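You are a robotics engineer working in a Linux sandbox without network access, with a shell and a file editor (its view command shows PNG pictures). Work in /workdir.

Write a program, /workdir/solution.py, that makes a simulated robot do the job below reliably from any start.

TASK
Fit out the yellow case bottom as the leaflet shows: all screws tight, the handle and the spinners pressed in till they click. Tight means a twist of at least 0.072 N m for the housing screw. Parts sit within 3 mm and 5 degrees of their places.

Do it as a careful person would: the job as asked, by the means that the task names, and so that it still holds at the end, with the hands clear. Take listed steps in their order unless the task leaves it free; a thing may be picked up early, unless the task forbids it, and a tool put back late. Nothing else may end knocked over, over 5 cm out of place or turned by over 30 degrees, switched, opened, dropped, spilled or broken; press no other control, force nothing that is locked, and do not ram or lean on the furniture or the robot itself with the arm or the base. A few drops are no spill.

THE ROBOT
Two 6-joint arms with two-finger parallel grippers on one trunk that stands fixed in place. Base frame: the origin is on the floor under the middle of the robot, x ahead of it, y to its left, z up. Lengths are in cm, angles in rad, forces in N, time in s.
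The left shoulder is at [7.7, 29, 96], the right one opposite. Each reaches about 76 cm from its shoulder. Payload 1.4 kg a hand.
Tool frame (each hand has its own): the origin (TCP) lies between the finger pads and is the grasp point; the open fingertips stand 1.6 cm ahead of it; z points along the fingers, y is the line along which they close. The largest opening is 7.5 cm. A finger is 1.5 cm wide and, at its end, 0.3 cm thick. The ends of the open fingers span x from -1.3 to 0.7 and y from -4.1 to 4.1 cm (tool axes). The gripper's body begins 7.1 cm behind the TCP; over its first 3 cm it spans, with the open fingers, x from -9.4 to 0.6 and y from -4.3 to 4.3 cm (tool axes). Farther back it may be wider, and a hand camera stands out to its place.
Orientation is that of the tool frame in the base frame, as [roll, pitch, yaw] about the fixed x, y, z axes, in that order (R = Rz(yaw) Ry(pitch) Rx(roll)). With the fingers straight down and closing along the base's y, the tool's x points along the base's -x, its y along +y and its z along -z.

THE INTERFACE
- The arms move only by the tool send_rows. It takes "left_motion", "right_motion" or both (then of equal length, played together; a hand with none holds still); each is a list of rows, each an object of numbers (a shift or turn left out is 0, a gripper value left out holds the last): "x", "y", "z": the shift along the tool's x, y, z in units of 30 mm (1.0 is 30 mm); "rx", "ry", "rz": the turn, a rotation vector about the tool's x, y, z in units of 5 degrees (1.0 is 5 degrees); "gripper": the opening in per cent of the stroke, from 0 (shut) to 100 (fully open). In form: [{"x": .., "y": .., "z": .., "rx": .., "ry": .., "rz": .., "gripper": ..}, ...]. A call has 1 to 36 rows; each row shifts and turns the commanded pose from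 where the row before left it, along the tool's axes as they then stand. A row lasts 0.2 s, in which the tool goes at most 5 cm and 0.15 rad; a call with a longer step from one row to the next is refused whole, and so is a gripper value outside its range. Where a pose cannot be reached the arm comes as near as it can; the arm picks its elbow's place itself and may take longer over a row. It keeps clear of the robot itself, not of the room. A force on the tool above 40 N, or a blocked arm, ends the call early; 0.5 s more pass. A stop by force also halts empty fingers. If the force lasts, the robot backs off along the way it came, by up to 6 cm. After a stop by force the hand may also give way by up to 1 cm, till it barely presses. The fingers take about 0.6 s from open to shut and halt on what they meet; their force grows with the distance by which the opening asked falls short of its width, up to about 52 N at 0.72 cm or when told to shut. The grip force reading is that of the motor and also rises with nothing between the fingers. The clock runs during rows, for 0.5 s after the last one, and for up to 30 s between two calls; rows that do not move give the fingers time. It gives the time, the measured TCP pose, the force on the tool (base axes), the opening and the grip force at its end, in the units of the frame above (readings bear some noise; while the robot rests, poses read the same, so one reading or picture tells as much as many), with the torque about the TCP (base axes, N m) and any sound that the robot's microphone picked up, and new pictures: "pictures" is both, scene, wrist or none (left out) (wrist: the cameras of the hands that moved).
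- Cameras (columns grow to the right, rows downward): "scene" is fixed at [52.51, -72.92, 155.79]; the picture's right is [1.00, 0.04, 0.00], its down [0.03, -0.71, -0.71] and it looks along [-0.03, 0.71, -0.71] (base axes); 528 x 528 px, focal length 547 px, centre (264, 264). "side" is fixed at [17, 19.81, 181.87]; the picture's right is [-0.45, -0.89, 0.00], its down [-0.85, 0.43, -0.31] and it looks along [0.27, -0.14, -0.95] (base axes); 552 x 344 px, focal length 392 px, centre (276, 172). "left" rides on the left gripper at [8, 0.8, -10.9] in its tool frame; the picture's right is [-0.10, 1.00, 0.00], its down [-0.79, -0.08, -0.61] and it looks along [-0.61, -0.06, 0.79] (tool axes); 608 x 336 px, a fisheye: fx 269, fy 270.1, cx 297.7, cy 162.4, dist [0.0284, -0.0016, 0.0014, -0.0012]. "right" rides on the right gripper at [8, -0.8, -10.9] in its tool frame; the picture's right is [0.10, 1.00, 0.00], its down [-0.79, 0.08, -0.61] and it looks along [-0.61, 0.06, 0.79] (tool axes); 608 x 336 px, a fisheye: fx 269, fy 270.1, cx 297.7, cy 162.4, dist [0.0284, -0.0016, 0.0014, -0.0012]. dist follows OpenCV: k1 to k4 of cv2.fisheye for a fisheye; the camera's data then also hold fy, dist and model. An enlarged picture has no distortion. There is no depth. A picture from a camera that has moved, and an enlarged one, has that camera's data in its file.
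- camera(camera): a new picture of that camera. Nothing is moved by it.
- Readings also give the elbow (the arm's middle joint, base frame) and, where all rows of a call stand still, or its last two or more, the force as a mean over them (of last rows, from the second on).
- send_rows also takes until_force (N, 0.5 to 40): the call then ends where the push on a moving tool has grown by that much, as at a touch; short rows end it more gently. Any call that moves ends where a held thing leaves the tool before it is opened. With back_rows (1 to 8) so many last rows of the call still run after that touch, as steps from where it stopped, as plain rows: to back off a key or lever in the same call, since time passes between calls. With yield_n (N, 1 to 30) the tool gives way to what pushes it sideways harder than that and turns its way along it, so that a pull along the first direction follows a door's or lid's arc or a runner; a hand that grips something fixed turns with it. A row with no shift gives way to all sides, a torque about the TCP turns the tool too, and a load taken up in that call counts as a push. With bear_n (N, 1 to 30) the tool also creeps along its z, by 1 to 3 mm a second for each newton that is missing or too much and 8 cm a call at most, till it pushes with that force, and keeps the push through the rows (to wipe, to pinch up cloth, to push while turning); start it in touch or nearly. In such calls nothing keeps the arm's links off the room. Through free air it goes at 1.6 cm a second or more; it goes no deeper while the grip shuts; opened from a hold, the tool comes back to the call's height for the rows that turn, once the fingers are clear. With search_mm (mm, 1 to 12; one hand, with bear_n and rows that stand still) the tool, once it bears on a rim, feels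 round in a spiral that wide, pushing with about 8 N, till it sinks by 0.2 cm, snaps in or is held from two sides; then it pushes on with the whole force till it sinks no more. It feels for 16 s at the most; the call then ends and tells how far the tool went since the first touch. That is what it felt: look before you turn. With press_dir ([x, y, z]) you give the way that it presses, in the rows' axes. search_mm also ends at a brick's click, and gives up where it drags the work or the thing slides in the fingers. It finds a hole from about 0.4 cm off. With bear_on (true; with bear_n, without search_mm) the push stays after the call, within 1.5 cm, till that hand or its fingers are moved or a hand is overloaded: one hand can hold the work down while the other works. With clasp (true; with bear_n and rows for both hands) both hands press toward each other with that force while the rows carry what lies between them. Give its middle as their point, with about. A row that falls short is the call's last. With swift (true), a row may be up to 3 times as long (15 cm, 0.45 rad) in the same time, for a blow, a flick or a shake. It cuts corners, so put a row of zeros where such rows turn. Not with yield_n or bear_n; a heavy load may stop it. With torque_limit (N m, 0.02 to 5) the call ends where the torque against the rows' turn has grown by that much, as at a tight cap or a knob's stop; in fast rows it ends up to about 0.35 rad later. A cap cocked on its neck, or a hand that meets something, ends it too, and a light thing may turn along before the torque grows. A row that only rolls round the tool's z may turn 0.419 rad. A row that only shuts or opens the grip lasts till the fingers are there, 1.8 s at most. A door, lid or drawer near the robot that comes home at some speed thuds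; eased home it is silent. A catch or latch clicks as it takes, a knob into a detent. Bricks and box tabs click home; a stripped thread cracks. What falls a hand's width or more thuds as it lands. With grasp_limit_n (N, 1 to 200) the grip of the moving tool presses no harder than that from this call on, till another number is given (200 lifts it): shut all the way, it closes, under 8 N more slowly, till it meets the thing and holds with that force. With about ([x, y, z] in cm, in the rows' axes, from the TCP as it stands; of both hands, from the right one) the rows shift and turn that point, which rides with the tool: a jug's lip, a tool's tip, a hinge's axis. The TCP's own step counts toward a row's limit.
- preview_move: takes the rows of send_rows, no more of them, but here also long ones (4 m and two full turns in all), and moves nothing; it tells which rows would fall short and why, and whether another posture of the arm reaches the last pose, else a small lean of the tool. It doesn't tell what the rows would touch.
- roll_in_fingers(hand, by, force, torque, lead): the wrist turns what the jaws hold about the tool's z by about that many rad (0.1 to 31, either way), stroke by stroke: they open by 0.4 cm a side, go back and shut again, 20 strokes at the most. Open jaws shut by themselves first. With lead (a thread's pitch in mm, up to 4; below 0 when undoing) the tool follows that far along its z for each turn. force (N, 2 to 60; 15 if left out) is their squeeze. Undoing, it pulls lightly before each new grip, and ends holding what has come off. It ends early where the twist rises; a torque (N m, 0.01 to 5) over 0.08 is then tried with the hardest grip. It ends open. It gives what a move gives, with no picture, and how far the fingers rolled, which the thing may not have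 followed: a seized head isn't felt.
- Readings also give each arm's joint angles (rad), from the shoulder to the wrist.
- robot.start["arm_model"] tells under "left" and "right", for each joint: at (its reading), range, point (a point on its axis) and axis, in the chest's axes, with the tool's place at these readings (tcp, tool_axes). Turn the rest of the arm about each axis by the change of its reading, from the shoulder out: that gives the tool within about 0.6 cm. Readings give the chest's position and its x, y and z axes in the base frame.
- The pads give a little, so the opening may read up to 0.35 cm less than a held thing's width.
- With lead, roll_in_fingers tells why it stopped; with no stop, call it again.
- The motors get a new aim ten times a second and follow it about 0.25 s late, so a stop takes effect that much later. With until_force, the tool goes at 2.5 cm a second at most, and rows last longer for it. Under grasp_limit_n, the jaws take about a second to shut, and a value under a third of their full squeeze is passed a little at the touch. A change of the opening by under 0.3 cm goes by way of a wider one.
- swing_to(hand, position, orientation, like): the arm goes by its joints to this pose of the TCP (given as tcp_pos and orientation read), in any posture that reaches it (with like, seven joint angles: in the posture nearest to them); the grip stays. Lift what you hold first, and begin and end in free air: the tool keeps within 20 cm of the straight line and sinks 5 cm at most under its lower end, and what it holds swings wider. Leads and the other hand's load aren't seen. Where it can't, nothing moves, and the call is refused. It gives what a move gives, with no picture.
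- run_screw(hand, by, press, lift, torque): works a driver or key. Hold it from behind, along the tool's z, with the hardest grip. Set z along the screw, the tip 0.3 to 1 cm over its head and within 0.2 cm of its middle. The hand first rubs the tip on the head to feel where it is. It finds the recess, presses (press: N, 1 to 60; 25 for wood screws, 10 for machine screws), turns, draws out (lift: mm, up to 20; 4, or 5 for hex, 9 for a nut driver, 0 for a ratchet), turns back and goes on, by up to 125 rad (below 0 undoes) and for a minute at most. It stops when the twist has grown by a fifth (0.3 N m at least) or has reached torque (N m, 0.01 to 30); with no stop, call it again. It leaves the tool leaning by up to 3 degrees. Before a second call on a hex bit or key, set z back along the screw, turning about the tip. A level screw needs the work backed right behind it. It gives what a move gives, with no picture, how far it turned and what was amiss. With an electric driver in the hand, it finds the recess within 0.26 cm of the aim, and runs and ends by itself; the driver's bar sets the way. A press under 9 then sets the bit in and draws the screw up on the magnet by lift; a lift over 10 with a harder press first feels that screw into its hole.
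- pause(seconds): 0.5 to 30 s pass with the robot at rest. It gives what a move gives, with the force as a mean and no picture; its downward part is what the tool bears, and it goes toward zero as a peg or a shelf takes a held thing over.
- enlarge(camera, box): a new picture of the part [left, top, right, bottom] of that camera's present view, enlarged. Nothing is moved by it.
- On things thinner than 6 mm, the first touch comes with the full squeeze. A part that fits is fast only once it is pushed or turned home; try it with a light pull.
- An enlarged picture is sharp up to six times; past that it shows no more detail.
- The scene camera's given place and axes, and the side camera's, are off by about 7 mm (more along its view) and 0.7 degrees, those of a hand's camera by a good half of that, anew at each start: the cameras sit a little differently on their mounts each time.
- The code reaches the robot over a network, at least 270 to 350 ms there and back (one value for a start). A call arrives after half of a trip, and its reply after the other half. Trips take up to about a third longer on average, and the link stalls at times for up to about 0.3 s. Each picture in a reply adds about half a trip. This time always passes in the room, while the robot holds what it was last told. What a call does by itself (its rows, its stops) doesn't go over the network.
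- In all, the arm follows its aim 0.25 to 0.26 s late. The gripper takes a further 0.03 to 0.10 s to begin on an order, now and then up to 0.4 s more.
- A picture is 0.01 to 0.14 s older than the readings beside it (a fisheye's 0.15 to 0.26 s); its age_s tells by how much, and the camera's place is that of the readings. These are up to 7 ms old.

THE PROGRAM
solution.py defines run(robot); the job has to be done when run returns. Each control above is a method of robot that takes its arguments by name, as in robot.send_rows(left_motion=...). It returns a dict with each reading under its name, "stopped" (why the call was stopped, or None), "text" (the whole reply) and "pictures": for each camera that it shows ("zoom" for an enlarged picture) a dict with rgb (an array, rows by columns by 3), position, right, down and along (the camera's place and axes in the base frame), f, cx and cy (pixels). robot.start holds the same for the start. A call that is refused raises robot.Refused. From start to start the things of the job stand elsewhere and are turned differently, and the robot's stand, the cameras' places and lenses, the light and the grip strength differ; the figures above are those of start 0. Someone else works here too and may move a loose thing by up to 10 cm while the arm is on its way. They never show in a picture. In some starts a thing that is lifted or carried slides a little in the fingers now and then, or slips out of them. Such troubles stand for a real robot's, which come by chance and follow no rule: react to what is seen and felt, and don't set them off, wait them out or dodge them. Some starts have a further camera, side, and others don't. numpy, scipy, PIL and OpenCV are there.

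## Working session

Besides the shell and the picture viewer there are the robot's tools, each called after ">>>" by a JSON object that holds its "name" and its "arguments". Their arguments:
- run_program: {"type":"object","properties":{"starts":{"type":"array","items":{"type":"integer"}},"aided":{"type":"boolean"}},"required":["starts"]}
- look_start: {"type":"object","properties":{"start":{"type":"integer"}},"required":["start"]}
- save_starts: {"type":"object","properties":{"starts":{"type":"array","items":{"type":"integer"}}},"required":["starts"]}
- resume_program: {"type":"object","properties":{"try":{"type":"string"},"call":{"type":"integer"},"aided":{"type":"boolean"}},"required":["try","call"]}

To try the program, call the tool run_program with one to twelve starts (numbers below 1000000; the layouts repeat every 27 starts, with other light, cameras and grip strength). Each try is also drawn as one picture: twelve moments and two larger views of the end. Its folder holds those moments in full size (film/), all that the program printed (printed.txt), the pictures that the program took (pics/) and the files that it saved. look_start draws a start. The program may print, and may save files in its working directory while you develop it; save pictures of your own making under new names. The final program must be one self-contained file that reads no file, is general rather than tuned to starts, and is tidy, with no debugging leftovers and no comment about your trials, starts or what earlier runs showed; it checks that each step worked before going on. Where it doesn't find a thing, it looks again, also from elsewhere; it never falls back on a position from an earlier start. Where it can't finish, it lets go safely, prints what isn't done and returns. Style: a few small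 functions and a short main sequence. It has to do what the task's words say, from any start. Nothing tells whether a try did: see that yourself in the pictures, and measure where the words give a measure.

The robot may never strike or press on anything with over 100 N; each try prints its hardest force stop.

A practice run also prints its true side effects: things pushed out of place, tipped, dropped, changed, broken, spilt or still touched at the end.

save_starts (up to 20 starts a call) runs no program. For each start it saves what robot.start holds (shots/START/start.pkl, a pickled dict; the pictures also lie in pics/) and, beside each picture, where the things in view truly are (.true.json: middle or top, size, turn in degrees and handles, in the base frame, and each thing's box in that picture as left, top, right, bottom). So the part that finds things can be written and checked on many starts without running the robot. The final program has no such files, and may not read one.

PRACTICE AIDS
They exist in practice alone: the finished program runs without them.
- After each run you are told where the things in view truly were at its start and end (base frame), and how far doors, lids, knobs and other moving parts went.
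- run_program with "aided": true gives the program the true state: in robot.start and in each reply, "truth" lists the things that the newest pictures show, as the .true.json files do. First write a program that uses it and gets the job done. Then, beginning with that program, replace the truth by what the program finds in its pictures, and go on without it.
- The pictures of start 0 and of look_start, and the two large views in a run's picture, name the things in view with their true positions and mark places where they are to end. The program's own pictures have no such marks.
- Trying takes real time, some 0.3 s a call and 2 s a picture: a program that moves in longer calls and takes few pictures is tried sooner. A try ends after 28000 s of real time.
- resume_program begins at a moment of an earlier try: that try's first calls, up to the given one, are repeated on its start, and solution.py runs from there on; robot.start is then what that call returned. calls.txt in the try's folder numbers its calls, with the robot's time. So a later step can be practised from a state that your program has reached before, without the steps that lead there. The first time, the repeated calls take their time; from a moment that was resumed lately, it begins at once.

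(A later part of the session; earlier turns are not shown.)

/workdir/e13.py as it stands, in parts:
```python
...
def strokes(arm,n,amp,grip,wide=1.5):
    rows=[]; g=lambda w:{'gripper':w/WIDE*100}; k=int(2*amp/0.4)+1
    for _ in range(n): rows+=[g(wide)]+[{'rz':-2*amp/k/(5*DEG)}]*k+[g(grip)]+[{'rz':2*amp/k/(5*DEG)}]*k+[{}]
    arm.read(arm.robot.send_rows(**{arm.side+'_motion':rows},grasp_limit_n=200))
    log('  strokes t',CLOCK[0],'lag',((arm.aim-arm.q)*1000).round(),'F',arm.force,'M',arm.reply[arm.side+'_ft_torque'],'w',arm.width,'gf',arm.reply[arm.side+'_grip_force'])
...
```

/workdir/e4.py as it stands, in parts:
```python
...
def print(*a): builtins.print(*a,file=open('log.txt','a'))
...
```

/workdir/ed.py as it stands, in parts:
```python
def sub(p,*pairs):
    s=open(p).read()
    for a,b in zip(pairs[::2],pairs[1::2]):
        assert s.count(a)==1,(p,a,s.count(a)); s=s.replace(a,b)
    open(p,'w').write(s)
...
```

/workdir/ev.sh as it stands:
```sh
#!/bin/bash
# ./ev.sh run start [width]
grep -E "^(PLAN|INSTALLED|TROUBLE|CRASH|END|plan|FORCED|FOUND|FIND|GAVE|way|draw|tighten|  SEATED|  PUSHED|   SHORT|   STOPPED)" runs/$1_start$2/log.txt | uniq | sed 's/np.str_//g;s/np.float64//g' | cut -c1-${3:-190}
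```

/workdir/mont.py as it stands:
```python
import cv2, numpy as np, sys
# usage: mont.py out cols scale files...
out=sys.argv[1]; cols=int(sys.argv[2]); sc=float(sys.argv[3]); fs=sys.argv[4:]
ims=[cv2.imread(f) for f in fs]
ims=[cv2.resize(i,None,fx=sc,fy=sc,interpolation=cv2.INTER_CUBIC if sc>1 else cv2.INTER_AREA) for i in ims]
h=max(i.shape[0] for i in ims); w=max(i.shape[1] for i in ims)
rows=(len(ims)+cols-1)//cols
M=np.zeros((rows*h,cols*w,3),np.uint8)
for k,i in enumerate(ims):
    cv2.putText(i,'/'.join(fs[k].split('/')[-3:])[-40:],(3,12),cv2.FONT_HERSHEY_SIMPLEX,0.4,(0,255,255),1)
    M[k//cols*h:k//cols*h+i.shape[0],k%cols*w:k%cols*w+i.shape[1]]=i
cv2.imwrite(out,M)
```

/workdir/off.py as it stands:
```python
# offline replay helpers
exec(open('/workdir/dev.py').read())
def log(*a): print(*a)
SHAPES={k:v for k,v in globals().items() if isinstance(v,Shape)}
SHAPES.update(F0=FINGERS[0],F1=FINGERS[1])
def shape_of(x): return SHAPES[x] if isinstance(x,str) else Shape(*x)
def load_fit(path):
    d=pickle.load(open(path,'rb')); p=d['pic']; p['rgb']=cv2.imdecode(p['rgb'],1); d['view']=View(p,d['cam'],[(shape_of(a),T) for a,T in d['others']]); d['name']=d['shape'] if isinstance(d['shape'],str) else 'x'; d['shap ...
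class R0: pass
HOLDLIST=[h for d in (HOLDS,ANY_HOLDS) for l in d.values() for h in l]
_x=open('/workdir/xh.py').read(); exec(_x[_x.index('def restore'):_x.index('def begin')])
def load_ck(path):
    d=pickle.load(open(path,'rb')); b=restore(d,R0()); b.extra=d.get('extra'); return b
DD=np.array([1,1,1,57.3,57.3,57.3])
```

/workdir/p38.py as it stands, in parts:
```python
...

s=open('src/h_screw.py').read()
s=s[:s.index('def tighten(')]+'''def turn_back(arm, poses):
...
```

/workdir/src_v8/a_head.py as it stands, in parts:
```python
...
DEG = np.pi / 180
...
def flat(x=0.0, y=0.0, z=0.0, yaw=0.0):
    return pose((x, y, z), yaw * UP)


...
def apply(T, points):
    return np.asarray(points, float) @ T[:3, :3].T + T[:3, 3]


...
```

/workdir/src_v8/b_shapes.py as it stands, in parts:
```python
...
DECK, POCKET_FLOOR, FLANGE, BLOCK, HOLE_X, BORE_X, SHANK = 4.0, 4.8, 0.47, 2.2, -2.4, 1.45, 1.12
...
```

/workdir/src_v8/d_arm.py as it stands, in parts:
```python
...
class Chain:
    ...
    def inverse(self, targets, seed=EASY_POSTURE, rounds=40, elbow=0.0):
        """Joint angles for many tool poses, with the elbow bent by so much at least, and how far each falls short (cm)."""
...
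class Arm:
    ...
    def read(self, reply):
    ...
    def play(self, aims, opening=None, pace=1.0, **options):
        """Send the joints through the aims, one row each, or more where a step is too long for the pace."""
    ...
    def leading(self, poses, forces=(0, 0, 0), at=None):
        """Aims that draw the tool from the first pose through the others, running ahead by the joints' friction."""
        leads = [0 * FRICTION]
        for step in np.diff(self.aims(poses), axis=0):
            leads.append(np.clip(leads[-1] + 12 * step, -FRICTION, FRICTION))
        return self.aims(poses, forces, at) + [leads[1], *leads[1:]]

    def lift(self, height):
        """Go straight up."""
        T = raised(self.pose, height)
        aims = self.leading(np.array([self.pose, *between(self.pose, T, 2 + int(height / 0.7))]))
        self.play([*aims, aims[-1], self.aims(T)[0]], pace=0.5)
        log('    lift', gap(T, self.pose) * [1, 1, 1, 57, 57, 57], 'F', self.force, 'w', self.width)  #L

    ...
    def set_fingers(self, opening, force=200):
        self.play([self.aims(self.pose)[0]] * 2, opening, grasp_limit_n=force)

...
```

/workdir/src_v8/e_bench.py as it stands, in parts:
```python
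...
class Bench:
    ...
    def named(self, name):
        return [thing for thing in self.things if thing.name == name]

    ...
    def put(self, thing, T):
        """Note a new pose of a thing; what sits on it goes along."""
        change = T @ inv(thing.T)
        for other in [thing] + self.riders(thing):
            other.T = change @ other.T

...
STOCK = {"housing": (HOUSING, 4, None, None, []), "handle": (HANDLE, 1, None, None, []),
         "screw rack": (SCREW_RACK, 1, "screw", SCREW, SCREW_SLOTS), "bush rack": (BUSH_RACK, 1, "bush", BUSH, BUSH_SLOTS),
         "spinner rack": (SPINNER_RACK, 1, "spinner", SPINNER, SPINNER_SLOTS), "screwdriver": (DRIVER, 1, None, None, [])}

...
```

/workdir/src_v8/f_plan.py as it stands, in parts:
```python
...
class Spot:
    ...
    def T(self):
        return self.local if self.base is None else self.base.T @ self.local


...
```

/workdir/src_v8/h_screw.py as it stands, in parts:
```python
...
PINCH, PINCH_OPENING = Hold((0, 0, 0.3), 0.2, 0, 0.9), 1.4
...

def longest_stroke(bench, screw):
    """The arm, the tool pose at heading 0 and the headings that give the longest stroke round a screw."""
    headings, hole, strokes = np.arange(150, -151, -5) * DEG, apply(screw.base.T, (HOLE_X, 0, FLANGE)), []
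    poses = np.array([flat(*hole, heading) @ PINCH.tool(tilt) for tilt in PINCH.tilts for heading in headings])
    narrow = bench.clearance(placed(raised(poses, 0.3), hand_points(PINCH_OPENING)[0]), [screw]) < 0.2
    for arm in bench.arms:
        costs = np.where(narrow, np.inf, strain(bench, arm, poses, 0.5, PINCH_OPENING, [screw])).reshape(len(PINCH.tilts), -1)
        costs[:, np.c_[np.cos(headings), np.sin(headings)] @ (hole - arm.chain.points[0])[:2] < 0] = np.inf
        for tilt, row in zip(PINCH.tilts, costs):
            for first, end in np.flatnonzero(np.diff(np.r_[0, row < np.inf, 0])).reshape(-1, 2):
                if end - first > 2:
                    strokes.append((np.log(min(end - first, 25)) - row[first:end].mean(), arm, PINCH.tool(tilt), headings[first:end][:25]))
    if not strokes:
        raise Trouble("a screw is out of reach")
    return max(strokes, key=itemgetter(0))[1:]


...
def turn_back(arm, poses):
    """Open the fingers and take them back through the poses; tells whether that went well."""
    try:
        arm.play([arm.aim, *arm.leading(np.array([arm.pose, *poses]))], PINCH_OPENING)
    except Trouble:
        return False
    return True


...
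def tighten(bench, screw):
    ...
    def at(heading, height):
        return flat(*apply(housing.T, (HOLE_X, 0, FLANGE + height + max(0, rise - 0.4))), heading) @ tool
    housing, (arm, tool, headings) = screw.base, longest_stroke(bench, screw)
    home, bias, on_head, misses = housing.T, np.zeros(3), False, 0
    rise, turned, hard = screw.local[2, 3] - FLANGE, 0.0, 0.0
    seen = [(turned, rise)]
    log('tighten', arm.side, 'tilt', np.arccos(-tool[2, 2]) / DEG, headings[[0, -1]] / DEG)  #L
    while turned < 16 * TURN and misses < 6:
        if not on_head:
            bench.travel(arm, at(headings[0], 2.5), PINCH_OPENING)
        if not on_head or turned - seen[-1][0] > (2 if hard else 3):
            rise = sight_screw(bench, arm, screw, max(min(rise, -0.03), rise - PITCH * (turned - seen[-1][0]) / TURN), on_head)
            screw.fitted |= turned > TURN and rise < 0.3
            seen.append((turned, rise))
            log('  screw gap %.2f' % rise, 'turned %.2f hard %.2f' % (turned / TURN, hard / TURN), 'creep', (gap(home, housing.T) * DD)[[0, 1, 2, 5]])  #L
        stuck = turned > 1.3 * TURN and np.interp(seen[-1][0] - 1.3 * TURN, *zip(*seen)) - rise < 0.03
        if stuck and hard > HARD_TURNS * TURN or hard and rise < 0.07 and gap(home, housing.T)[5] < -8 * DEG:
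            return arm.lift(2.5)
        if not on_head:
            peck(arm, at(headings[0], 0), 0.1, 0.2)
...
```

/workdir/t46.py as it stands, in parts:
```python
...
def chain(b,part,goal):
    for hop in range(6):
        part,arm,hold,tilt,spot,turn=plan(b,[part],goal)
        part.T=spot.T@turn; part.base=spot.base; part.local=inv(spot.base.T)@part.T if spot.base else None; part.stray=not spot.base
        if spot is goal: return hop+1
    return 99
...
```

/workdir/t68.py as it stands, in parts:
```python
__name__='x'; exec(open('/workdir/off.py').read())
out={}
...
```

```bash
cd /workdir; cat > p40.py <<'EOF'
from ed import *
sub('src/h_screw.py','''def longest_stroke(bench, screw):
    """The arm, the tool pose at heading 0 and the headings that give the longest stroke round a screw."""''',
'''def best_stroke(bench, screw):
    """The arm, the tool pose at heading 0 and the headings of a stroke round a screw that is long and easy, most of all at its start."""''',
'''        for tilt, row in zip(PINCH.tilts, costs):
            for first, end in np.flatnonzero(np.diff(np.r_[0, row < np.inf, 0])).reshape(-1, 2):
                if end - first > 2:
                    strokes.append((np.log(min(end - first, 25)) - row[first:end].mean(), arm, PINCH.tool(tilt), headings[first:end][:25]))
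''','''        for k, first in np.argwhere(costs < np.inf):
            row = costs[k, first:first + 25]
            strokes += [(1.3 * np.log(count - 1) - row[:count].mean() - 0.4 * row[0], arm, PINCH.tilts[k], headings[first:first + count])
                        for count in range(3, 1 + np.argmin(np.r_[row < np.inf, False]))]
''','''    return max(strokes, key=itemgetter(0))[1:]
''','''    _, arm, tilt, headings = max(strokes, key=itemgetter(0))
    return arm, PINCH.tool(tilt), headings
''','longest_stroke(bench, screw)\n    home','best_stroke(bench, screw)\n    home',
'''    """Open the fingers and take them back through the poses; tells whether that went well."""
    try:
        arm.play([arm.aim, *arm.leading(np.array([arm.pose, *poses]))], PINCH_OPENING)
''','''    """Ease off, open the fingers and take them back through the poses; tells whether that went well."""
    aims = [*arm.aims(arm.pose)] * 2 + [*arm.leading(np.array([arm.pose, *poses]))]
    try:
        arm.play(aims, [0] + [PINCH_OPENING] * (len(aims) - 1))
''','''        if not on_head:
            arm.set_fingers(PINCH_OPENING)
            arm.lift(1.5)
''','''        if not on_head:
            arm.set_fingers(PINCH_OPENING * (arm.width > 0.6))  # beside the head, opening fingers would wedge against the block
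            arm.lift(2)
''')
EOF
python3 p40.py; sed -n 1,12p dev.py; cat > t69.py <<'EOF'
__name__='x'; exec(open('/workdir/off.py').read())
import glob
for s in (21,89,18):
  b=load_ck(sorted(glob.glob(f'runs/040_start{s}/ck_handle*.pkl'))[0]); case=b.things[0]
  for x in (57.5,56,54.5,53,51.5):
    b.put(case,flat(x-case.T[0,3])@case.T); out=[]
    for screw in sorted(b.named('screw'),key=lambda t:(t.T[0,3]<x,t.T[1,3])):
        arm,tool,h=best_stroke(b,screw); hole=apply(screw.base.T,(HOLE_X,0,FLANGE))
        q=arm.chain.inverse(np.array([flat(*hole,a)@tool for a in h]))[0][:,2]
        out.append('%s t%2.0f %4.0f..%4.0f (%3.0f) q %.2f/%.2f'%(arm.side[0],np.arccos(-tool[2,2])/DEG,h[0]/DEG,h[-1]/DEG,(h[0]-h[-1])/DEG,q[0],q.min()))
    print(s,x,' | '.join(out))
  print(case.T[:2,3],[(t.name,t.T[:2,3].round(1)) for t in b.things if t.name in('screwdriver','screw rack','bush rack')])
EOF
python3 t69.py
```

```text
import pickle,json,glob,sys,time
exec(''.join(open(f).read() for f in sorted(glob.glob('/workdir/src/*.py'))))
np.set_printoptions(precision=3,suppress=True,linewidth=200)
def loadpic(path):
    p=json.load(open(path[:-4]+'.json')); p['rgb']=cv2.imread(path)[...,::-1].copy(); return p
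def campose(p):
    T=np.eye(4); T[:3,:3]=Rotation.from_matrix(np.array([p['right'],p['down'],p['along']]).T).as_matrix(); T[:3,3]=p['position']; return T
exec(open('/workdir/xdraw.py').read())
def truth(s):
    th={}
    for f in glob.glob(f'/workdir/shots/{s}/pics/*.true.json'):
        for o in json.load(open(f))['things']: th[(o['name'],tuple(o['centre']))]=o
21 57.5 r t42   10.. -15 ( 25) q 0.99/0.65 | l t39   25..  -5 ( 30) q 0.82/0.82 | r t27   75.. -45 (120) q 1.25/1.00 | l t12   15..-105 (120) q 1.12/1.06
21 56 r t42   10.. -20 ( 30) q 1.12/0.73 | l t30   15.. -25 ( 40) q 0.74/0.74 | r t27   70.. -50 (120) q 1.39/1.06 | l t12   15..-105 (120) q 1.24/1.19
21 54.5 r t36   15.. -20 ( 35) q 1.03/0.63 | l t27   15.. -60 ( 75) q 0.78/0.67 | r t21   95.. -25 (120) q 1.22/1.22 | l t 9   15..-105 (120) q 1.27/1.26
21 53 r t33   20.. -20 ( 40) q 1.05/0.69 | l t27   25.. -75 (100) q 0.85/0.65 | r t 9  110.. -10 (120) q 1.17/1.15 | l t 9   15..-105 (120) q 1.37/1.36
21 51.5 r t27   55.. -15 ( 70) q 0.77/0.67 | l t27   35.. -85 (120) q 0.89/0.69 | r t 9  110.. -10 (120) q 1.28/1.26 | l t 9   15..-105 (120) q 1.46/1.46
[51.5    2.466] [('screw rack', array([ 38.8, -24.1])), ('bush rack', array([ 45.4, -29.6])), ('screwdriver', array([37.1,  0.2]))]
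89 57.5 r t39   10.. -10 ( 20) q 0.92/0.70 | l t42   25..  -5 ( 30) q 0.84/0.84 | r t27   70.. -50 (120) q 1.32/1.00 | l t21   20..-100 (120) q 1.29/1.09
89 56 r t39   10.. -20 ( 30) q 1.06/0.70 | l t33   20.. -15 ( 35) q 0.73/0.73 | r t27   70.. -50 (120) q 1.42/1.12 | l t15   15..-105 (120) q 1.26/1.15
89 54.5 r t39   10.. -25 ( 35) q 1.19/0.77 | l t27   10.. -55 ( 65) q 0.75/0.67 | r t21   95.. -25 (120) q 1.25/1.25 | l t 9   15..-105 (120) q 1.22/1.21
89 53 r t30   30.. -20 ( 50) q 0.96/0.65 | l t27   20.. -70 ( 90) q 0.83/0.68 | r t21   95.. -25 (120) q 1.35/1.35 | l t 9   15..-105 (120) q 1.32/1.31
89 51.5 r t27   60.. -25 ( 85) q 0.79/0.63 | l t27   30.. -85 (115) q 0.88/0.63 | r t21   95.. -25 (120) q 1.45/1.45 | l t 9   15..-105 (120) q 1.42/1.41
[51.5    1.101] [('screw rack', array([ 39.3, -32.1])), ('bush rack', array([ 45.6, -28.5])), ('screwdriver', array([38. , -5.1]))]
18 57.5 r t33   15.. -35 ( 50) q 1.08/0.66 | r t48   50..   5 ( 45) q 0.78/0.77 | r t 9  100.. -20 (120) q 1.22/1.19 | l t27   20..-100 (120) q 0.95/0.68
18 56 r t27   50.. -30 ( 80) q 0.75/0.69 | r t48   60..   5 ( 55) q 0.79/0.79 | r t 9  100.. -20 (120) q 1.33/1.31 | l t27   20..-100 (120) q 1.07/0.88
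18 54.5 r t27   60.. -45 (105) q 0.83/0.66 | r t45   60..  -5 ( 65) q 0.85/0.78 | r t 9  100.. -20 (120) q 1.43/1.41 | l t24   15..-105 (120) q 1.15/0.92
18 53 r t27   65.. -55 (120) q 0.94/0.69 | r t42   65.. -10 ( 75) q 0.80/0.68 | r t 9  100.. -20 (120) q 1.52/1.50 | l t24   15..-105 (120) q 1.24/1.06
18 51.5 r t27   65.. -55 (120) q 1.09/0.89 | r t42   70.. -10 ( 80) q 0.88/0.85 | r t 9  100.. -20 (120) q 1.61/1.59 | l t 9   -5..-125 (120) q 0.97/0.97
[51.5   -8.118] [('screw rack', array([ 37.9, -36.2])), ('bush rack', array([ 45.7, -38.5]))]
```

```bash
cd /workdir; ./ev.sh 040 18 200 | awk '/INSTALLED handle/{p=1} p' | sed -n 14,60p; ./ev.sh 040 19 200 | sed -n 14,40p
```

```text
plan bush [ 46.13 -44.52  75.46] -> [ 48.7  -21.03  81.34] housing goal right Hold tilt 12 tool z [ 0.11 -0.18 -0.98] [ 0.12 -0.18 -0.98] incline -0.00 cost 1.59
  SEATED bush over seat 0.71 seen 0.70 clicks 0
TROUBLE the bush doesn't go home
way on (array([ 48.52, -21.01,  81.24]), True)
  SEATED bush over seat 0.69 seen 0.75 clicks 0
TROUBLE the bush doesn't go home
way on (array([ 46.33, -44.59,  75.33]), False)
plan bush [ 46.35 -44.66  75.27] -> [ 48.62 -21.06  81.18] housing goal right Hold tilt 21 tool z [ 0.35  0.05 -0.93] [ 0.19  0.3  -0.93] incline -0.00 cost 1.93
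  SEATED bush over seat 0.65 seen 0.64 clicks 0
TROUBLE the bush doesn't go home
way on (array([ 45.67, -32.49,  75.18]), False)
TROUBLE the bush rack isn't where it was
FIND bush rack [ 46.02 -38.49  73.62]
FOUND upright [ 45.6  -38.65  73.92] 93.17814490320903
way on (array([ 45.93, -44.64,  75.52]), False)
plan bush [ 46.36 -44.48  75.19] -> [ 48.61 -20.99  81.11] housing goal right Hold tilt 18 tool z [ 0.24 -0.19 -0.95] [ 0.28  0.13 -0.95] incline 0.00 cost 1.94
  SEATED bush over seat -0.07 seen -0.01 clicks 0
  PUSHED bush, seen over seat 0.01
INSTALLED bush t 3797.6 setbacks 4
plan spinner [ 56.28 -38.88  76.29] -> [50.39  5.48 81.44] bush  right Hold tilt 36 tool z [ 0.   -0.56 -0.83] [ 0.32  0.48 -0.81] incline 0.00 cost 5.23
plan spinner [50.71  5.64 82.06] -> [63.11  4.84 81.8 ] bush goal left Hold tilt 42 tool z [ 0.56 -0.37 -0.74] [ 0.67 -0.04 -0.74] incline 0.00 cost 2.75
TROUBLE the case isn't where it was
FIND case [56.8  -8.28 74.46]
FOUND upright [55.77 -8.54 73.92] -93.68955909396385
way on (array([62.88,  4.37, 81.3 ]), True)
TROUBLE the case isn't where it was
FIND case [55.77 -8.54 73.92]
FOUND upright [55.86 -8.59 73.92] -93.71254450356169
way on (array([62.98,  4.32, 81.3 ]), True)
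TROUBLE the case isn't where it was
FIND case [55.86 -8.59 73.92]
FOUND upright [55.82 -8.63 73.92] -93.71344806458367
way on (array([50.5 ,  5.04, 81.62]), False)
plan spinner [51.3   5.28 82.13] -> [63.8   4.65 81.9 ] bush goal left Hold tilt 45 tool z [ 0.6  -0.39 -0.71] [ 0.71 -0.04 -0.71] incline 0.00 cost 4.02
  SEATED spinner over seat -0.04 seen -0.05 clicks 1
INSTALLED spinner t 4090.0 setbacks 3
plan spinner [ 56.01 -30.02  76.17] -> [50.56  5.6  81.34] bush goal right Hold tilt 39 tool z [-0.  -0.6 -0.8] [ 0.03  0.63 -0.78] incline -0.01 cost 3.60
  SEATED spinner over seat 0.00 seen 0.00 clicks 1
INSTALLED spinner t 4174.1 setbacks 0
plan spinner [ 65.08 -29.89  76.22] -> [ 61.39 -21.29  81.64] bush goal right Hold tilt 36 tool z [ 0.58  0.03 -0.81] [ 0.59 -0.04 -0.81] incline 0.03 cost 2.40
  SEATED spinner over seat -0.03 seen -0.03 clicks 1
INSTALLED spinner t 4241.5 setbacks 0
plan spinner [ 65.11 -39.09  76.28] -> [ 48.61 -21.01  81.36] bush goal right Hold tilt 36 tool z [ 0.58  0.02 -0.81] [ 0.59 -0.04 -0.81] incline 0.03 cost 2.24
  SEATED spinner over seat -0.02 seen -0.02 clicks 1
INSTALLED spinner t 4301.5 setbacks 0
END 4310.1
FOUND upright [68.54 31.35 73.84] -59.753315395516836
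plan housing [68.54 31.35 73.84] -> [ 49.09 -13.73  78.58] case goal left Hold tilt 48 tool z [ 0.64  0.37 -0.67] [ 0.74  0.03 -0.67] incline 0.00 cost 4.85
  SEATED housing over seat -0.04 seen 0.01 clicks 0
INSTALLED housing t 435.4 setbacks 1
plan screw [ 39.71 -26.89  75.39] -> [60.28  7.93 79.82] housing goal left Hold tilt 45 tool z [ 0.42 -0.57 -0.71] [ 0.65  0.26 -0.71] incline 0.00 cost 3.29
   STOPPED 491.1 stopped in row 7 (left hand): the held thing left the tool; the commanded pose is now the measured one
TROUBLE stopped in row 7 (left hand): the held thing left the tool; the commanded pose is now the measured one
FIND screw [60.76  8.   74.84]
FOUND 2.71 [59.79  4.73 78.36] lean 79 by case
plan screw [59.79  4.73 78.36] -> [48.29  7.41 79.86] housing  left AnyHold tilt -36 tool z [ 0.16 -0.67 -0.73] [ 0.45  0.38 -0.81] incline -0.00 cost 7.97
TROUBLE the screw isn't where it was
FIND screw [59.91  4.55 78.29]
FOUND 2.30 [59.86  4.65 78.36] lean 81 by case
plan screw [59.86  4.65 78.36] -> [48.38  7.36 79.86] housing  left AnyHold tilt -42 tool z [ 0.16 -0.61 -0.78] [ 0.53  0.42 -0.74] incline 0.00 cost 8.42
TROUBLE the screw doesn't go in
way on None
TROUBLE there is no place for what the hand holds
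FIND screw [48.6   7.08 74.84]
FOUND 3.00 [49.04  7.42 80.38] lean 3 by case
plan screw [49.04  7.42 80.38] -> [60.98  8.42 79.84] housing goal left Hold tilt 30 tool z [ 0.35 -0.28 -0.89] [ 0.45 -0.22 -0.87] incline -0.02 cost 2.66
  SEATED screw over seat -0.02 seen 0.00 clicks 0
tighten left tilt 39.0 [30. -5.]
INSTALLED screw t 1390.1 setbacks 4
plan screw [ 39.38 -31.11  76.09] -> [48.09  8.06 79.73] housing goal right Hold tilt 30 tool z [ 0.5  -0.06 -0.86] [ 0.36  0.34 -0.87] incline -0.02 cost 1.85
  SEATED screw over seat -0.09 seen -0.15 clicks 0
tighten left tilt 15.000000000000018 [  15. -105.]
INSTALLED screw t 1890.8 setbacks 0
```

```bash
cd /workdir; f=runs/040_start18/log.txt; n=$(grep -n "bush doesn't go home" $f | head -1 | cut -d: -f1); sed -n "$((n-26)),$((n))p" $f | grep -v TEXT | cut -c1-160; for n in $(grep -n "case isn't" $f | head -2| cut -d: -f1); do sed -n "$((n-4)),$((n))p" $f | cut -c1-160; done; grep -h "SEATED bush" runs/040_*/log.txt | awk '{printf "%s ",$5}'; a=$(grep -B3 "bush doesn't go home" $f | grep -o "fit[0-9]*" | head -3); c=$(grep -B1 "case isn't" $f | grep -o "fit[0-9]*" | head -1); python3 mont.py pics/m.png 4 0.62 $(for k in $a $c; do echo runs/040_start18/$k.jpg; done)
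```

```text
    held bush change [-0.07  0.01  0.05 -0.18  0.07  0.02] w 2.43
   fit574 CASE t=3459 m=0.84 d [-0.31  0.17 -0.07 -0.24  0.53  0.34] sd [0.02 0.02 0.04] 0.2s
   fit575 HOUSING t=3459 m=0.77 d [-0.03  0.03 -0.06  0.13 -0.03 -0.07] sd [0.01 0.01 0.02] 0.1s
   fit576 BUSH t=3459 m=0.46 d [ 0.05 -0.03 -0.04 -1.61 -1.06  0.04] sd [0.04 0.04 0.06] 0.4s
    held bush change [ 0.05 -0.03 -0.04 -1.6  -1.06  0.04] w 2.42
    glide [ 0.02  0.08 -0.02 -0.13 -0.05  0.04] q2 1.32 F [-1.  -0.1 -0.6]
   MOVED since reading 0.10 0.169
   fit577 CASE t=3464 m=0.75 d [-0.01 -0.05 -0.03 -0.06  0.04 -0.05] sd [0.02 0.02 0.04] 0.2s
   fit578 HOUSING t=3464 m=0.73 d [-0.03  0.03 -0.05  0.05 -0.02 -0.09] sd [0.01 0.01 0.03] 0.2s
   fit579 BUSH t=3464 m=0.57 d [ 0.04 -0.02 -0.03 -0.48 -0.4   0.01] sd [0.04 0.04 0.06] 0.7s
    held bush change [ 0.04 -0.02 -0.03 -0.48 -0.4   0.01] w 2.42
    glide [-0.03  0.03 -0.16 -0.05  0.1   0.11] q2 1.30 F [ 0.1 -0.7  0.1]
    lower: left 1.29 -> 0.51 F [-1.8  0.   1. ]
    lower: left 0.51 -> 0.32 F [ 0.  -1.6  2.5]
    lower: left 0.32 -> 0.31 F [-0.3 -0.1  2.9]
    lower: left 0.31 -> 0.30 F [-1.6 -0.2  3.3]
   entered? [-0.01  0.03  0.65] depth 0.9
   entered? [-0.01  0.03  0.65] depth 0.9
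    bear (0, 0, -3) [-0.04 -0.06  0.21 -0.09 -0.06  0.12] F [0.9 0.7 5.5] w 2.42
   press 3 N: over seat 0.67 clicks 0
    bear (0, 0, -1) [-0.01  0.02  0.03  0.06  0.11  0.05] F [0.7 0.2 0.3] w 2.42
   fit580 CASE t=3479 m=0.73 d [ 0.04 -0.02 -0.   -0.06 -0.03 -0.13] sd [0.02 0.02 0.04] 0.2s
   fit581 HOUSING t=3479 m=0.68 d [-0.03  0.03 -0.03  0.04 -0.04 -0.08] sd [0.02 0.01 0.03] 0.2s
   fit582 BUSH t=3479 m=0.62 d [-0.    0.01  0.02  0.75  0.47 -0.01] sd [0.05 0.05 0.07] 0.1s
    held bush change [-0.    0.01  0.02  0.75  0.47 -0.01] w 2.42
  SEATED bush over seat 0.71 seen 0.70 clicks 0
TROUBLE the bush doesn't go home
   fit673 SPINNER t=3910 m=0.86 d [ 0.07 -0.18 -0.18 -0.93 -0.21  0.64] sd [0.01 0.01 0.01] 0.1s
    held spinner change [ 0.07 -0.18 -0.18 -0.92 -0.21  0.64] w 4.88
   fit674 CASE t=3914 m=0.39 d [-0.6   0.56 -0.23 -0.03  0.05  0.39] sd [0.26 0.05 0.25] 0.4s
   fit675 CASE t=3914 m=0.39 d [-0.6   0.56 -0.23 -0.01  0.05  0.41] sd [0.26 0.05 0.25] 0.5s
TROUBLE the case isn't where it was
    held spinner change [-0.04  0.01 -0.01  0.15  0.02  0.12] w 4.88
way on (array([62.88,  4.37, 81.3 ]), True)
   fit684 CASE t=3939 m=0.42 d [-0.03  0.64  0.27  0.01 -0.13  1.7 ] sd [0.09 0.05 0.08] 1.0s
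   fit685 CASE t=3939 m=0.43 d [ 0.17  0.79  0.08 -0.03 -0.03  0.9 ] sd [0.25 0.05 0.23] 0.5s
TROUBLE the case isn't where it was
-0.19 -0.05 -0.13 -0.22 -0.14 -0.08 0.06 0.71 0.69 0.65 -0.07 -0.19 0.83 -0.35 -0.43 -0.30 -0.21 -0.14 -0.10 -0.33 -0.02 0.09 -0.29 -0.13 -0.18 -0.17 -0.01 -0.20 -0.19 -0.01 -0.29 -0.21 0.03 -0.30 -0.24 0.01 0.07 -0.27 -0.27 -0.26 -0.28 -0.09 -0.01 -0.19 
```

View /workdir/pics/m.png

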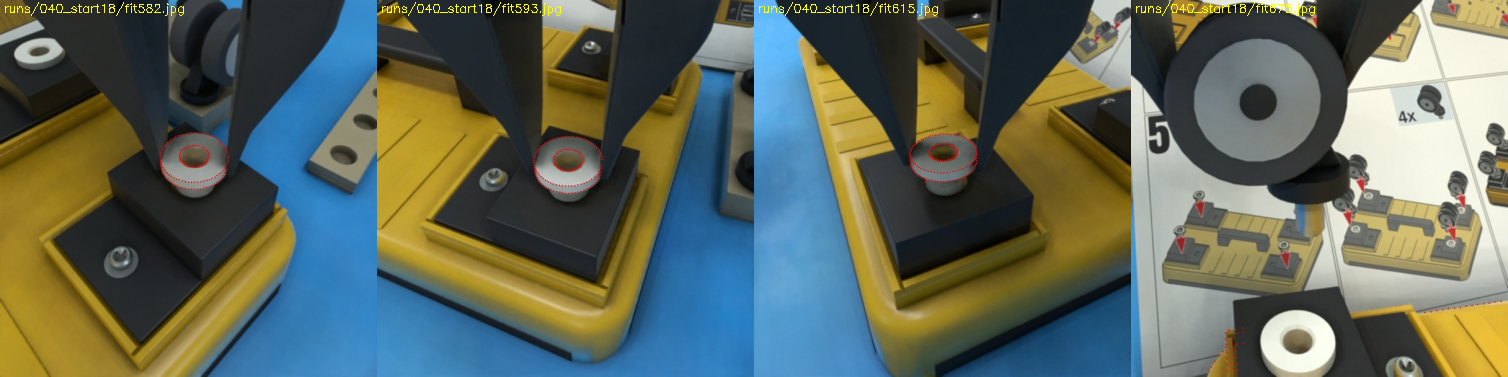

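```bash
cd /workdir; cat src/c_vision.py
```

```text
# ---------------------------------------------------------------- seeing

class View:
    """A picture with the pose of its camera, and the other things that may hide what is looked for."""

    def __init__(self, picture, camera, others=()):
        self.camera, self.eye, self.others = camera, camera[:3, 3], list(others)
        self.focal = np.array([picture["f"], picture.get("fy", picture["f"])])
        self.dist = picture.get("dist")
        self.centre = np.array([picture["cx"], picture["cy"]]) - 0.5
        self.rgb = cv2.GaussianBlur(picture["rgb"].astype(np.float32), (0, 0), 0.7)
        self.size = np.array(self.rgb.shape[1::-1])
        self.tones = tone_maps(self.rgb)

    def project(self, points):
        v = (points - self.eye) @ self.camera[:3, :3]
        if self.dist is None:
            return self.centre + self.focal * v[..., :2] / np.maximum(v[..., 2:], 1e-3)
        side = np.linalg.norm(v[..., :2], axis=-1, keepdims=True) + 1e-9
        angle = np.arctan2(side, v[..., 2:])
        bend = np.polyval([*self.dist[::-1], 1], np.minimum(angle, 1.3) ** 2)
        return self.centre + self.focal * v[..., :2] / side * angle * bend

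    def rays(self, pixels):
        v = (pixels - self.centre) / self.focal
        if self.dist is None:
            return unit(np.c_[v, np.ones(len(v))]) @ self.camera[:3, :3].T
        angle = radius = np.linalg.norm(v, axis=1) + 1e-9
        for _ in range(4):
            angle = radius / np.polyval([*self.dist[::-1], 1], angle ** 2)
        return np.c_[v * (np.sin(angle) / radius)[:, None], np.cos(angle)] @ self.camera[:3, :3].T

    def inside(self, pixels):
        ok = np.all((pixels > 3) & (pixels < self.size - 4), axis=-1)
        return ok if self.dist is None else ok & (np.linalg.norm(pixels - self.centre, axis=-1) < 0.47 * self.size[0])

    def cast(self, things, pixels):
        """Distance, tone, face normal and number of the thing that each pixel should show."""
        rays, count = self.rays(pixels), len(pixels)
        depth, tones, faces, which = np.full(count, np.inf), np.full(count, BLUE), np.zeros((count, 3)), np.full(count, -1)
        for i, (shape, T) in enumerate(things):
            d, tone, face = shape.cast(apply(inv(T), self.eye), rays @ T[:3, :3])
            hit = d < depth
            depth[hit], tones[hit], faces[hit], which[hit] = d[hit], tone[hit], face[hit] @ T[:3, :3].T, i
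        return depth, tones, faces, which

    def share_shown(self, shape, T):
        """How much of a shape lies in the picture and in front of the other things."""
        points = apply(T, shape.points[::max(1, len(shape.points) // 150)])
        pixels = self.project(points)
        return np.mean(self.inside(pixels) & (self.cast(self.others, pixels)[0] > np.linalg.norm(points - self.eye, axis=1) - 0.3))


def camera_pose(picture):
    return frame(np.transpose([picture["right"], picture["down"], picture["along"]]), picture["position"])


def sample(image, pixels):
    rows = np.asarray(pixels, np.float32).reshape(-1, pixels.shape[-2], 2)
    values = cv2.remap(image, rows, None, cv2.INTER_LINEAR, borderMode=cv2.BORDER_REPLICATE)
    return values.reshape(pixels.shape[:-1] + image.shape[2:])


LOOKS = np.array([(1, 0, 0, 0), (0, 1, 0, 0), (0, 0, 1, 0), (0, 0, 0, 1), (0.2, 0.2, 0, 0.6), (0.3, 0, 0.1, 0.6),
                  (0.5, 0, 0, 0.5), (1, 0, 0, 0)])
LEVELS = np.array([1, 3, 3, 4, 3, 3, np.nan, 0])


def tone_maps(rgb):
    """How well each pixel agrees, from 0 to 1, with DARK, YELLOW, BLUE and LIGHT."""
    def ramp(value, low, high):
        return np.clip((value - low) / (high - low), 0, 1)
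    value = rgb.max(axis=2)
    bright = value / max(np.percentile(value[::4, ::4], 85), 90)
    warm = (rgb[..., 0] - rgb[..., 2]) / (rgb.sum(axis=2) + 40)
    dark = ramp(bright + 0.8 * np.maximum(warm, -0.5 * warm), 0.6, 0.42)
    yellow, blue = ramp(warm, 0.08, 0.2) * (1 - dark), ramp(-warm, 0.12, 0.22) * (1 - dark)
    return np.dstack([dark, yellow, blue, 1 - dark - yellow - blue]).astype(np.float32)


class Outline:
    """The edge points of a shape that a view should show, and the tones on their two sides."""

    def __init__(self, view, shape, T, limit=900):
        points = apply(T, shape.points)
        toward = view.eye - points
        face1, face2 = (np.sum(n @ T[:3, :3].T * toward, axis=1) > 0 for n in (shape.normals1, shape.normals2))
        sharp = np.sum(shape.normals1 * shape.normals2, axis=1) < 0.75
        pixels = view.project(points)
        keep = np.flatnonzero(((face1 != face2) | (face1 & sharp)) & view.inside(pixels))
        points, pixels, distance = points[keep], pixels[keep], np.linalg.norm(toward[keep], axis=1)
        across = unit(view.project(points + 0.01 * shape.tangents[keep] @ T[:3, :3].T) - pixels)[:, ::-1] * (1, -1)
        things = [(shape, T)] + view.others
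        found = view.cast(things, np.concatenate([pixels - across, pixels + across]))
        depth, tones, faces, which = (np.array(np.split(a, 2)) for a in found)
        slack = 0.05 + 5 * distance / view.focal[0]
        seen = (depth.max(axis=0) > distance - slack) & (depth.min(axis=0) > distance - 0.4 - 2 * slack)
        seen &= np.any((which == 0) & (depth < distance + slack), axis=0)
        seen &= (tones[0] != tones[1]) | (np.sum(faces[0] * faces[1], axis=1) < 0.8) | (np.ptp(np.minimum(depth, 999), axis=0) > 3 * slack)
        index = np.flatnonzero(seen)
        index = index[np.linspace(0, len(index) - 1, min(limit, len(index))).astype(int)]
        self.view, self.points, self.across, self.tones = view, shape.points[keep][index], across[index], tones[:, index]

    def motion(self, T):
        """Pixels of the points at pose T, and their rates of change with the six parts of a nudge."""
        pixels = self.view.project(apply(T, self.points))
        moved = [self.view.project(apply(nudged(T, 1e-4 * step), self.points)) for step in np.eye(6)]
        return pixels, (np.array(moved) - pixels) * 1e4

    def agreement(self, pixels, width):
        """How well the tones on both sides of the points agree with the picture, for many sets of pixels."""
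        marked = np.flatnonzero(self.tones[0] != self.tones[1])
        if not len(marked):
            return 0.0
        pixels, across = pixels[..., marked, :], self.across[marked]
        signs = (LOOKS[self.tones[1, marked]] - LOOKS[self.tones[0, marked]]) / 2
        maps = cv2.GaussianBlur(self.view.tones, (0, 0), width / 2)
        step = sample(maps, pixels + width * across) - sample(maps, pixels - width * across)
        return np.sum(step * signs, axis=(-1, -2)) / len(marked)

    def offsets(self, pixels, reach):
        """For each point, how far off the best edge of the picture lies and how clear that edge is."""
        steps = np.arange(-reach - 1.5, reach + 1.6, 0.5)
        along = self.across[:, None, ::-1] * (1, -1)
        line = pixels[:, None] + steps[:, None] * self.across[:, None]
        profile = sum(sample(self.view.rgb, line + k * along) for k in (-1, 0, 1)) / 3
        slope = profile[:, 4:] - profile[:, :-4]
        size = np.linalg.norm(slope, axis=2)
        lighter = np.nan_to_num(LEVELS[self.tones[1]] - LEVELS[self.tones[0]]) * (self.tones.min(axis=0) != BLUE)
        warmer = (1.0 * (self.tones[1] == YELLOW) - (self.tones[0] == YELLOW))
        wrong = np.where((warmer != 0)[:, None], warmer[:, None] * (slope[..., 0] - slope[..., 2]), lighter[:, None] * slope.sum(axis=2)) < 0
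        contrast = size / (np.linalg.norm(profile[:, 2:-2], axis=2) + 30)
        faint = np.any(self.tones == STEEL, axis=0) & np.any(np.isin(self.tones, (BLUE, YELLOW)), axis=0)
        typical = np.where(self.tones[0] == self.tones[1], 0.08, np.where(faint, 0.2, 0.35))[:, None]
        peak = (size[:, 1:-1] >= size[:, :-2]) & (size[:, 1:-1] > size[:, 2:]) & ~wrong[:, 1:-1]
        clear = peak * (contrast ** 2 / (contrast ** 2 + typical ** 2))[:, 1:-1]
        best = np.argmax(clear * np.exp(-0.7 * (steps[3:-3] / reach) ** 2), axis=1)
        rows = np.arange(len(best))
        before, at, after = (size[rows, best + k] for k in range(3))
        shift = np.clip(0.25 * (after - before) / np.maximum(2 * at - before - after, 1e-6), -0.25, 0.25)
        return steps[3:-3][best] + shift, clear[rows, best]


def rough_fit(outline, T, spread):
    """Search the poses within the given spread of T for the one whose tones agree best with the picture."""
    pixels, rates = outline.motion(T)
    draws = np.random.default_rng(0).standard_normal((600, 6))
    best, root = np.zeros(6), np.eye(6)
    rates = (spread.T @ rates.reshape(6, -1))
    for _ in range(7):
        trials = best + draws @ root.T
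        moves = (trials @ rates).reshape(len(trials), -1, 2)
        width = np.clip(0.35 * np.median(moves.std(axis=0)), 1.5, 10)
        score = outline.agreement(pixels + moves, width) - 0.003 * np.sum(trials ** 2, axis=1)
        elite = trials[np.argsort(-score)[:25]]
        best, root = elite.mean(axis=0), np.linalg.cholesky(1.3 * np.cov(elite.T) + 0.1 * root @ root.T)
    return nudged(T, spread @ best)


def fine_fit(outlines, T, prior, spread, reaches):
    """Pull the outlines onto the pictures' edges. Gives the pose, the share of points that match, and the covariance."""
    stiff = np.linalg.inv(spread @ spread.T)
    for reach in reaches:
        rows, offsets, clears = [], [], []
        for outline in outlines:
            pixels, rates = outline.motion(T)
            offset, clear = outline.offsets(pixels, reach)
            rows.append(np.sum(rates * outline.across, axis=2).T)
            offsets.append(offset)
            clears.append(clear)
        A, b, clear, step = np.concatenate(rows), np.concatenate(offsets), np.concatenate(clears), np.zeros(6)
        for scale in (1.0, 0.6, 0.4, 0.3):
            weight = 0.5 * clear / (1 + ((b - A @ step) / (scale * reach)) ** 2) ** 2
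            H = stiff + A.T @ (weight[:, None] * A)
            step = np.linalg.solve(H, stiff @ gap(T, prior) + A.T @ (weight * b))
        T = nudged(T, step)
    return T, np.mean((clear > 0.3) & (np.abs(b - A @ step) < 1.2)), np.linalg.inv(H)


def fit(views, shape, prior, spread, start=None, first="rough"):
    """Pose of a shape near the prior pose; spread maps six unit deviations to a nudge."""
    T = prior if start is None else start
    for stage in (first, (5, 4, 3), (2.5, 2, 2, 2)):
        outlines = [o for o in (Outline(v, shape, T, 300 if stage is first else 900) for v in views) if len(o.points) > 12]
        if not outlines:
            return prior, 0.0, spread @ spread.T
        if stage == "rough":
            T = rough_fit(outlines[0], T, spread)
        else:
            T, match, covariance = fine_fit(outlines, T, prior, spread, stage)
    return T, match, covariance


def best_fit(views, shape, prior, spread, enough=0.8, tries=6):
    """Like fit, but from further first guesses for as long as the outline matches poorly."""
    best, draws = fit(views, shape, prior, spread), np.random.default_rng(1)
    for k in range(tries):
        if best[1] < enough:
            vague = spread @ np.linalg.eigh(inv(spread) @ best[2] @ inv(spread).T)[1][:, -1]
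            start, first = [(prior, (16, 12, 9, 7)), (nudged(best[0], 0.7 * vague), (12, 9, 7)), (nudged(best[0], -0.7 * vague), (12, 9, 7)),
                            (nudged(prior, spread @ draws.standard_normal(6) * 0.7), "rough")][min(k, 3)]
            best = max(best, fit(views, shape, prior, spread, start, first), key=itemgetter(1))
    return best


def loose(shift, turn, rise=None, lean=None):
    """Spread of a pose: level shift, turn about the vertical, and, if they differ, height and lean."""
    rise, lean = shift if rise is None else rise, turn if lean is None else lean
    return np.diag([shift, shift, rise, lean * DEG, lean * DEG, turn * DEG])


def seen_from(eye, T, shift, turn):
    """Spread of a pose that comes from the camera itself being off."""
    spread = loose(shift, turn)
    spread[:3, 3:] = turn * DEG * np.cross(np.eye(3), T[:3, 3] - eye).T
    return spread


def scan(view, shape, rest, middle, radius, count):
    """Likely poses of a shape that lies like the pose rest, but anywhere round middle and at any heading."""
    corners = apply(rest, box(*zip(shape.low, shape.high)))
    low, high = corners.min(axis=0), corners.max(axis=0)
    margin = 0.5 + 0.06 * (high - low).max()
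    grid = box(*[np.linspace(low[k] - margin, high[k] + margin, 13) for k in (0, 1)], (high[2] + 1,))
    eye = rest[:3, 3] + 1000 * UP
    depth, tones, _ = shape.cast(apply(inv(rest), eye), unit(grid - eye) @ rest[:3, :3])
    on = np.isfinite(depth)
    points = np.c_[grid[:, :2], np.where(on, eye[2] - depth, low[2])] - rest[:3, 3]
    weights = np.where(on[:, None], LOOKS[tones] / on.sum(), (1 - LOOKS[tones[on]].mean(axis=0)) / (~on).sum())
    step = margin / 1.5
    spots = box(*[np.arange(c - radius, c + radius, step) for c in middle[:2]], (rest[2, 3],))
    pixels = view.project(spots + (high[2] - rest[2, 3]) / 2 * UP)
    keep = view.inside(pixels) & (sample(view.tones, pixels[None])[0, :, BLUE] < 0.6) & (view.cast(view.others, pixels)[3] < 0)
    spots, yaws, maps = spots[keep], np.arange(0, 360, 12) * DEG, cv2.GaussianBlur(view.tones, (0, 0), 1.5)
    if not len(spots):
        return []
    scores = np.array([np.sum(sample(maps, view.project(spots[:, None] + apply(flat(yaw=yaw), points))) * weights, axis=(1, 2))
                       for yaw in yaws])
    found = []
    while len(found) < count and scores.max() > 1.2:
        k, i = np.unravel_index(scores.argmax(), scores.shape)
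        found.append(nudged(rest, np.r_[spots[i] - rest[:3, 3], yaws[k] * UP]))
        scores[np.ix_(np.abs(wrap(yaws - yaws[k])) < 0.7, np.linalg.norm(spots - spots[i], axis=1) < 3 * margin)] = 0
    return found
```

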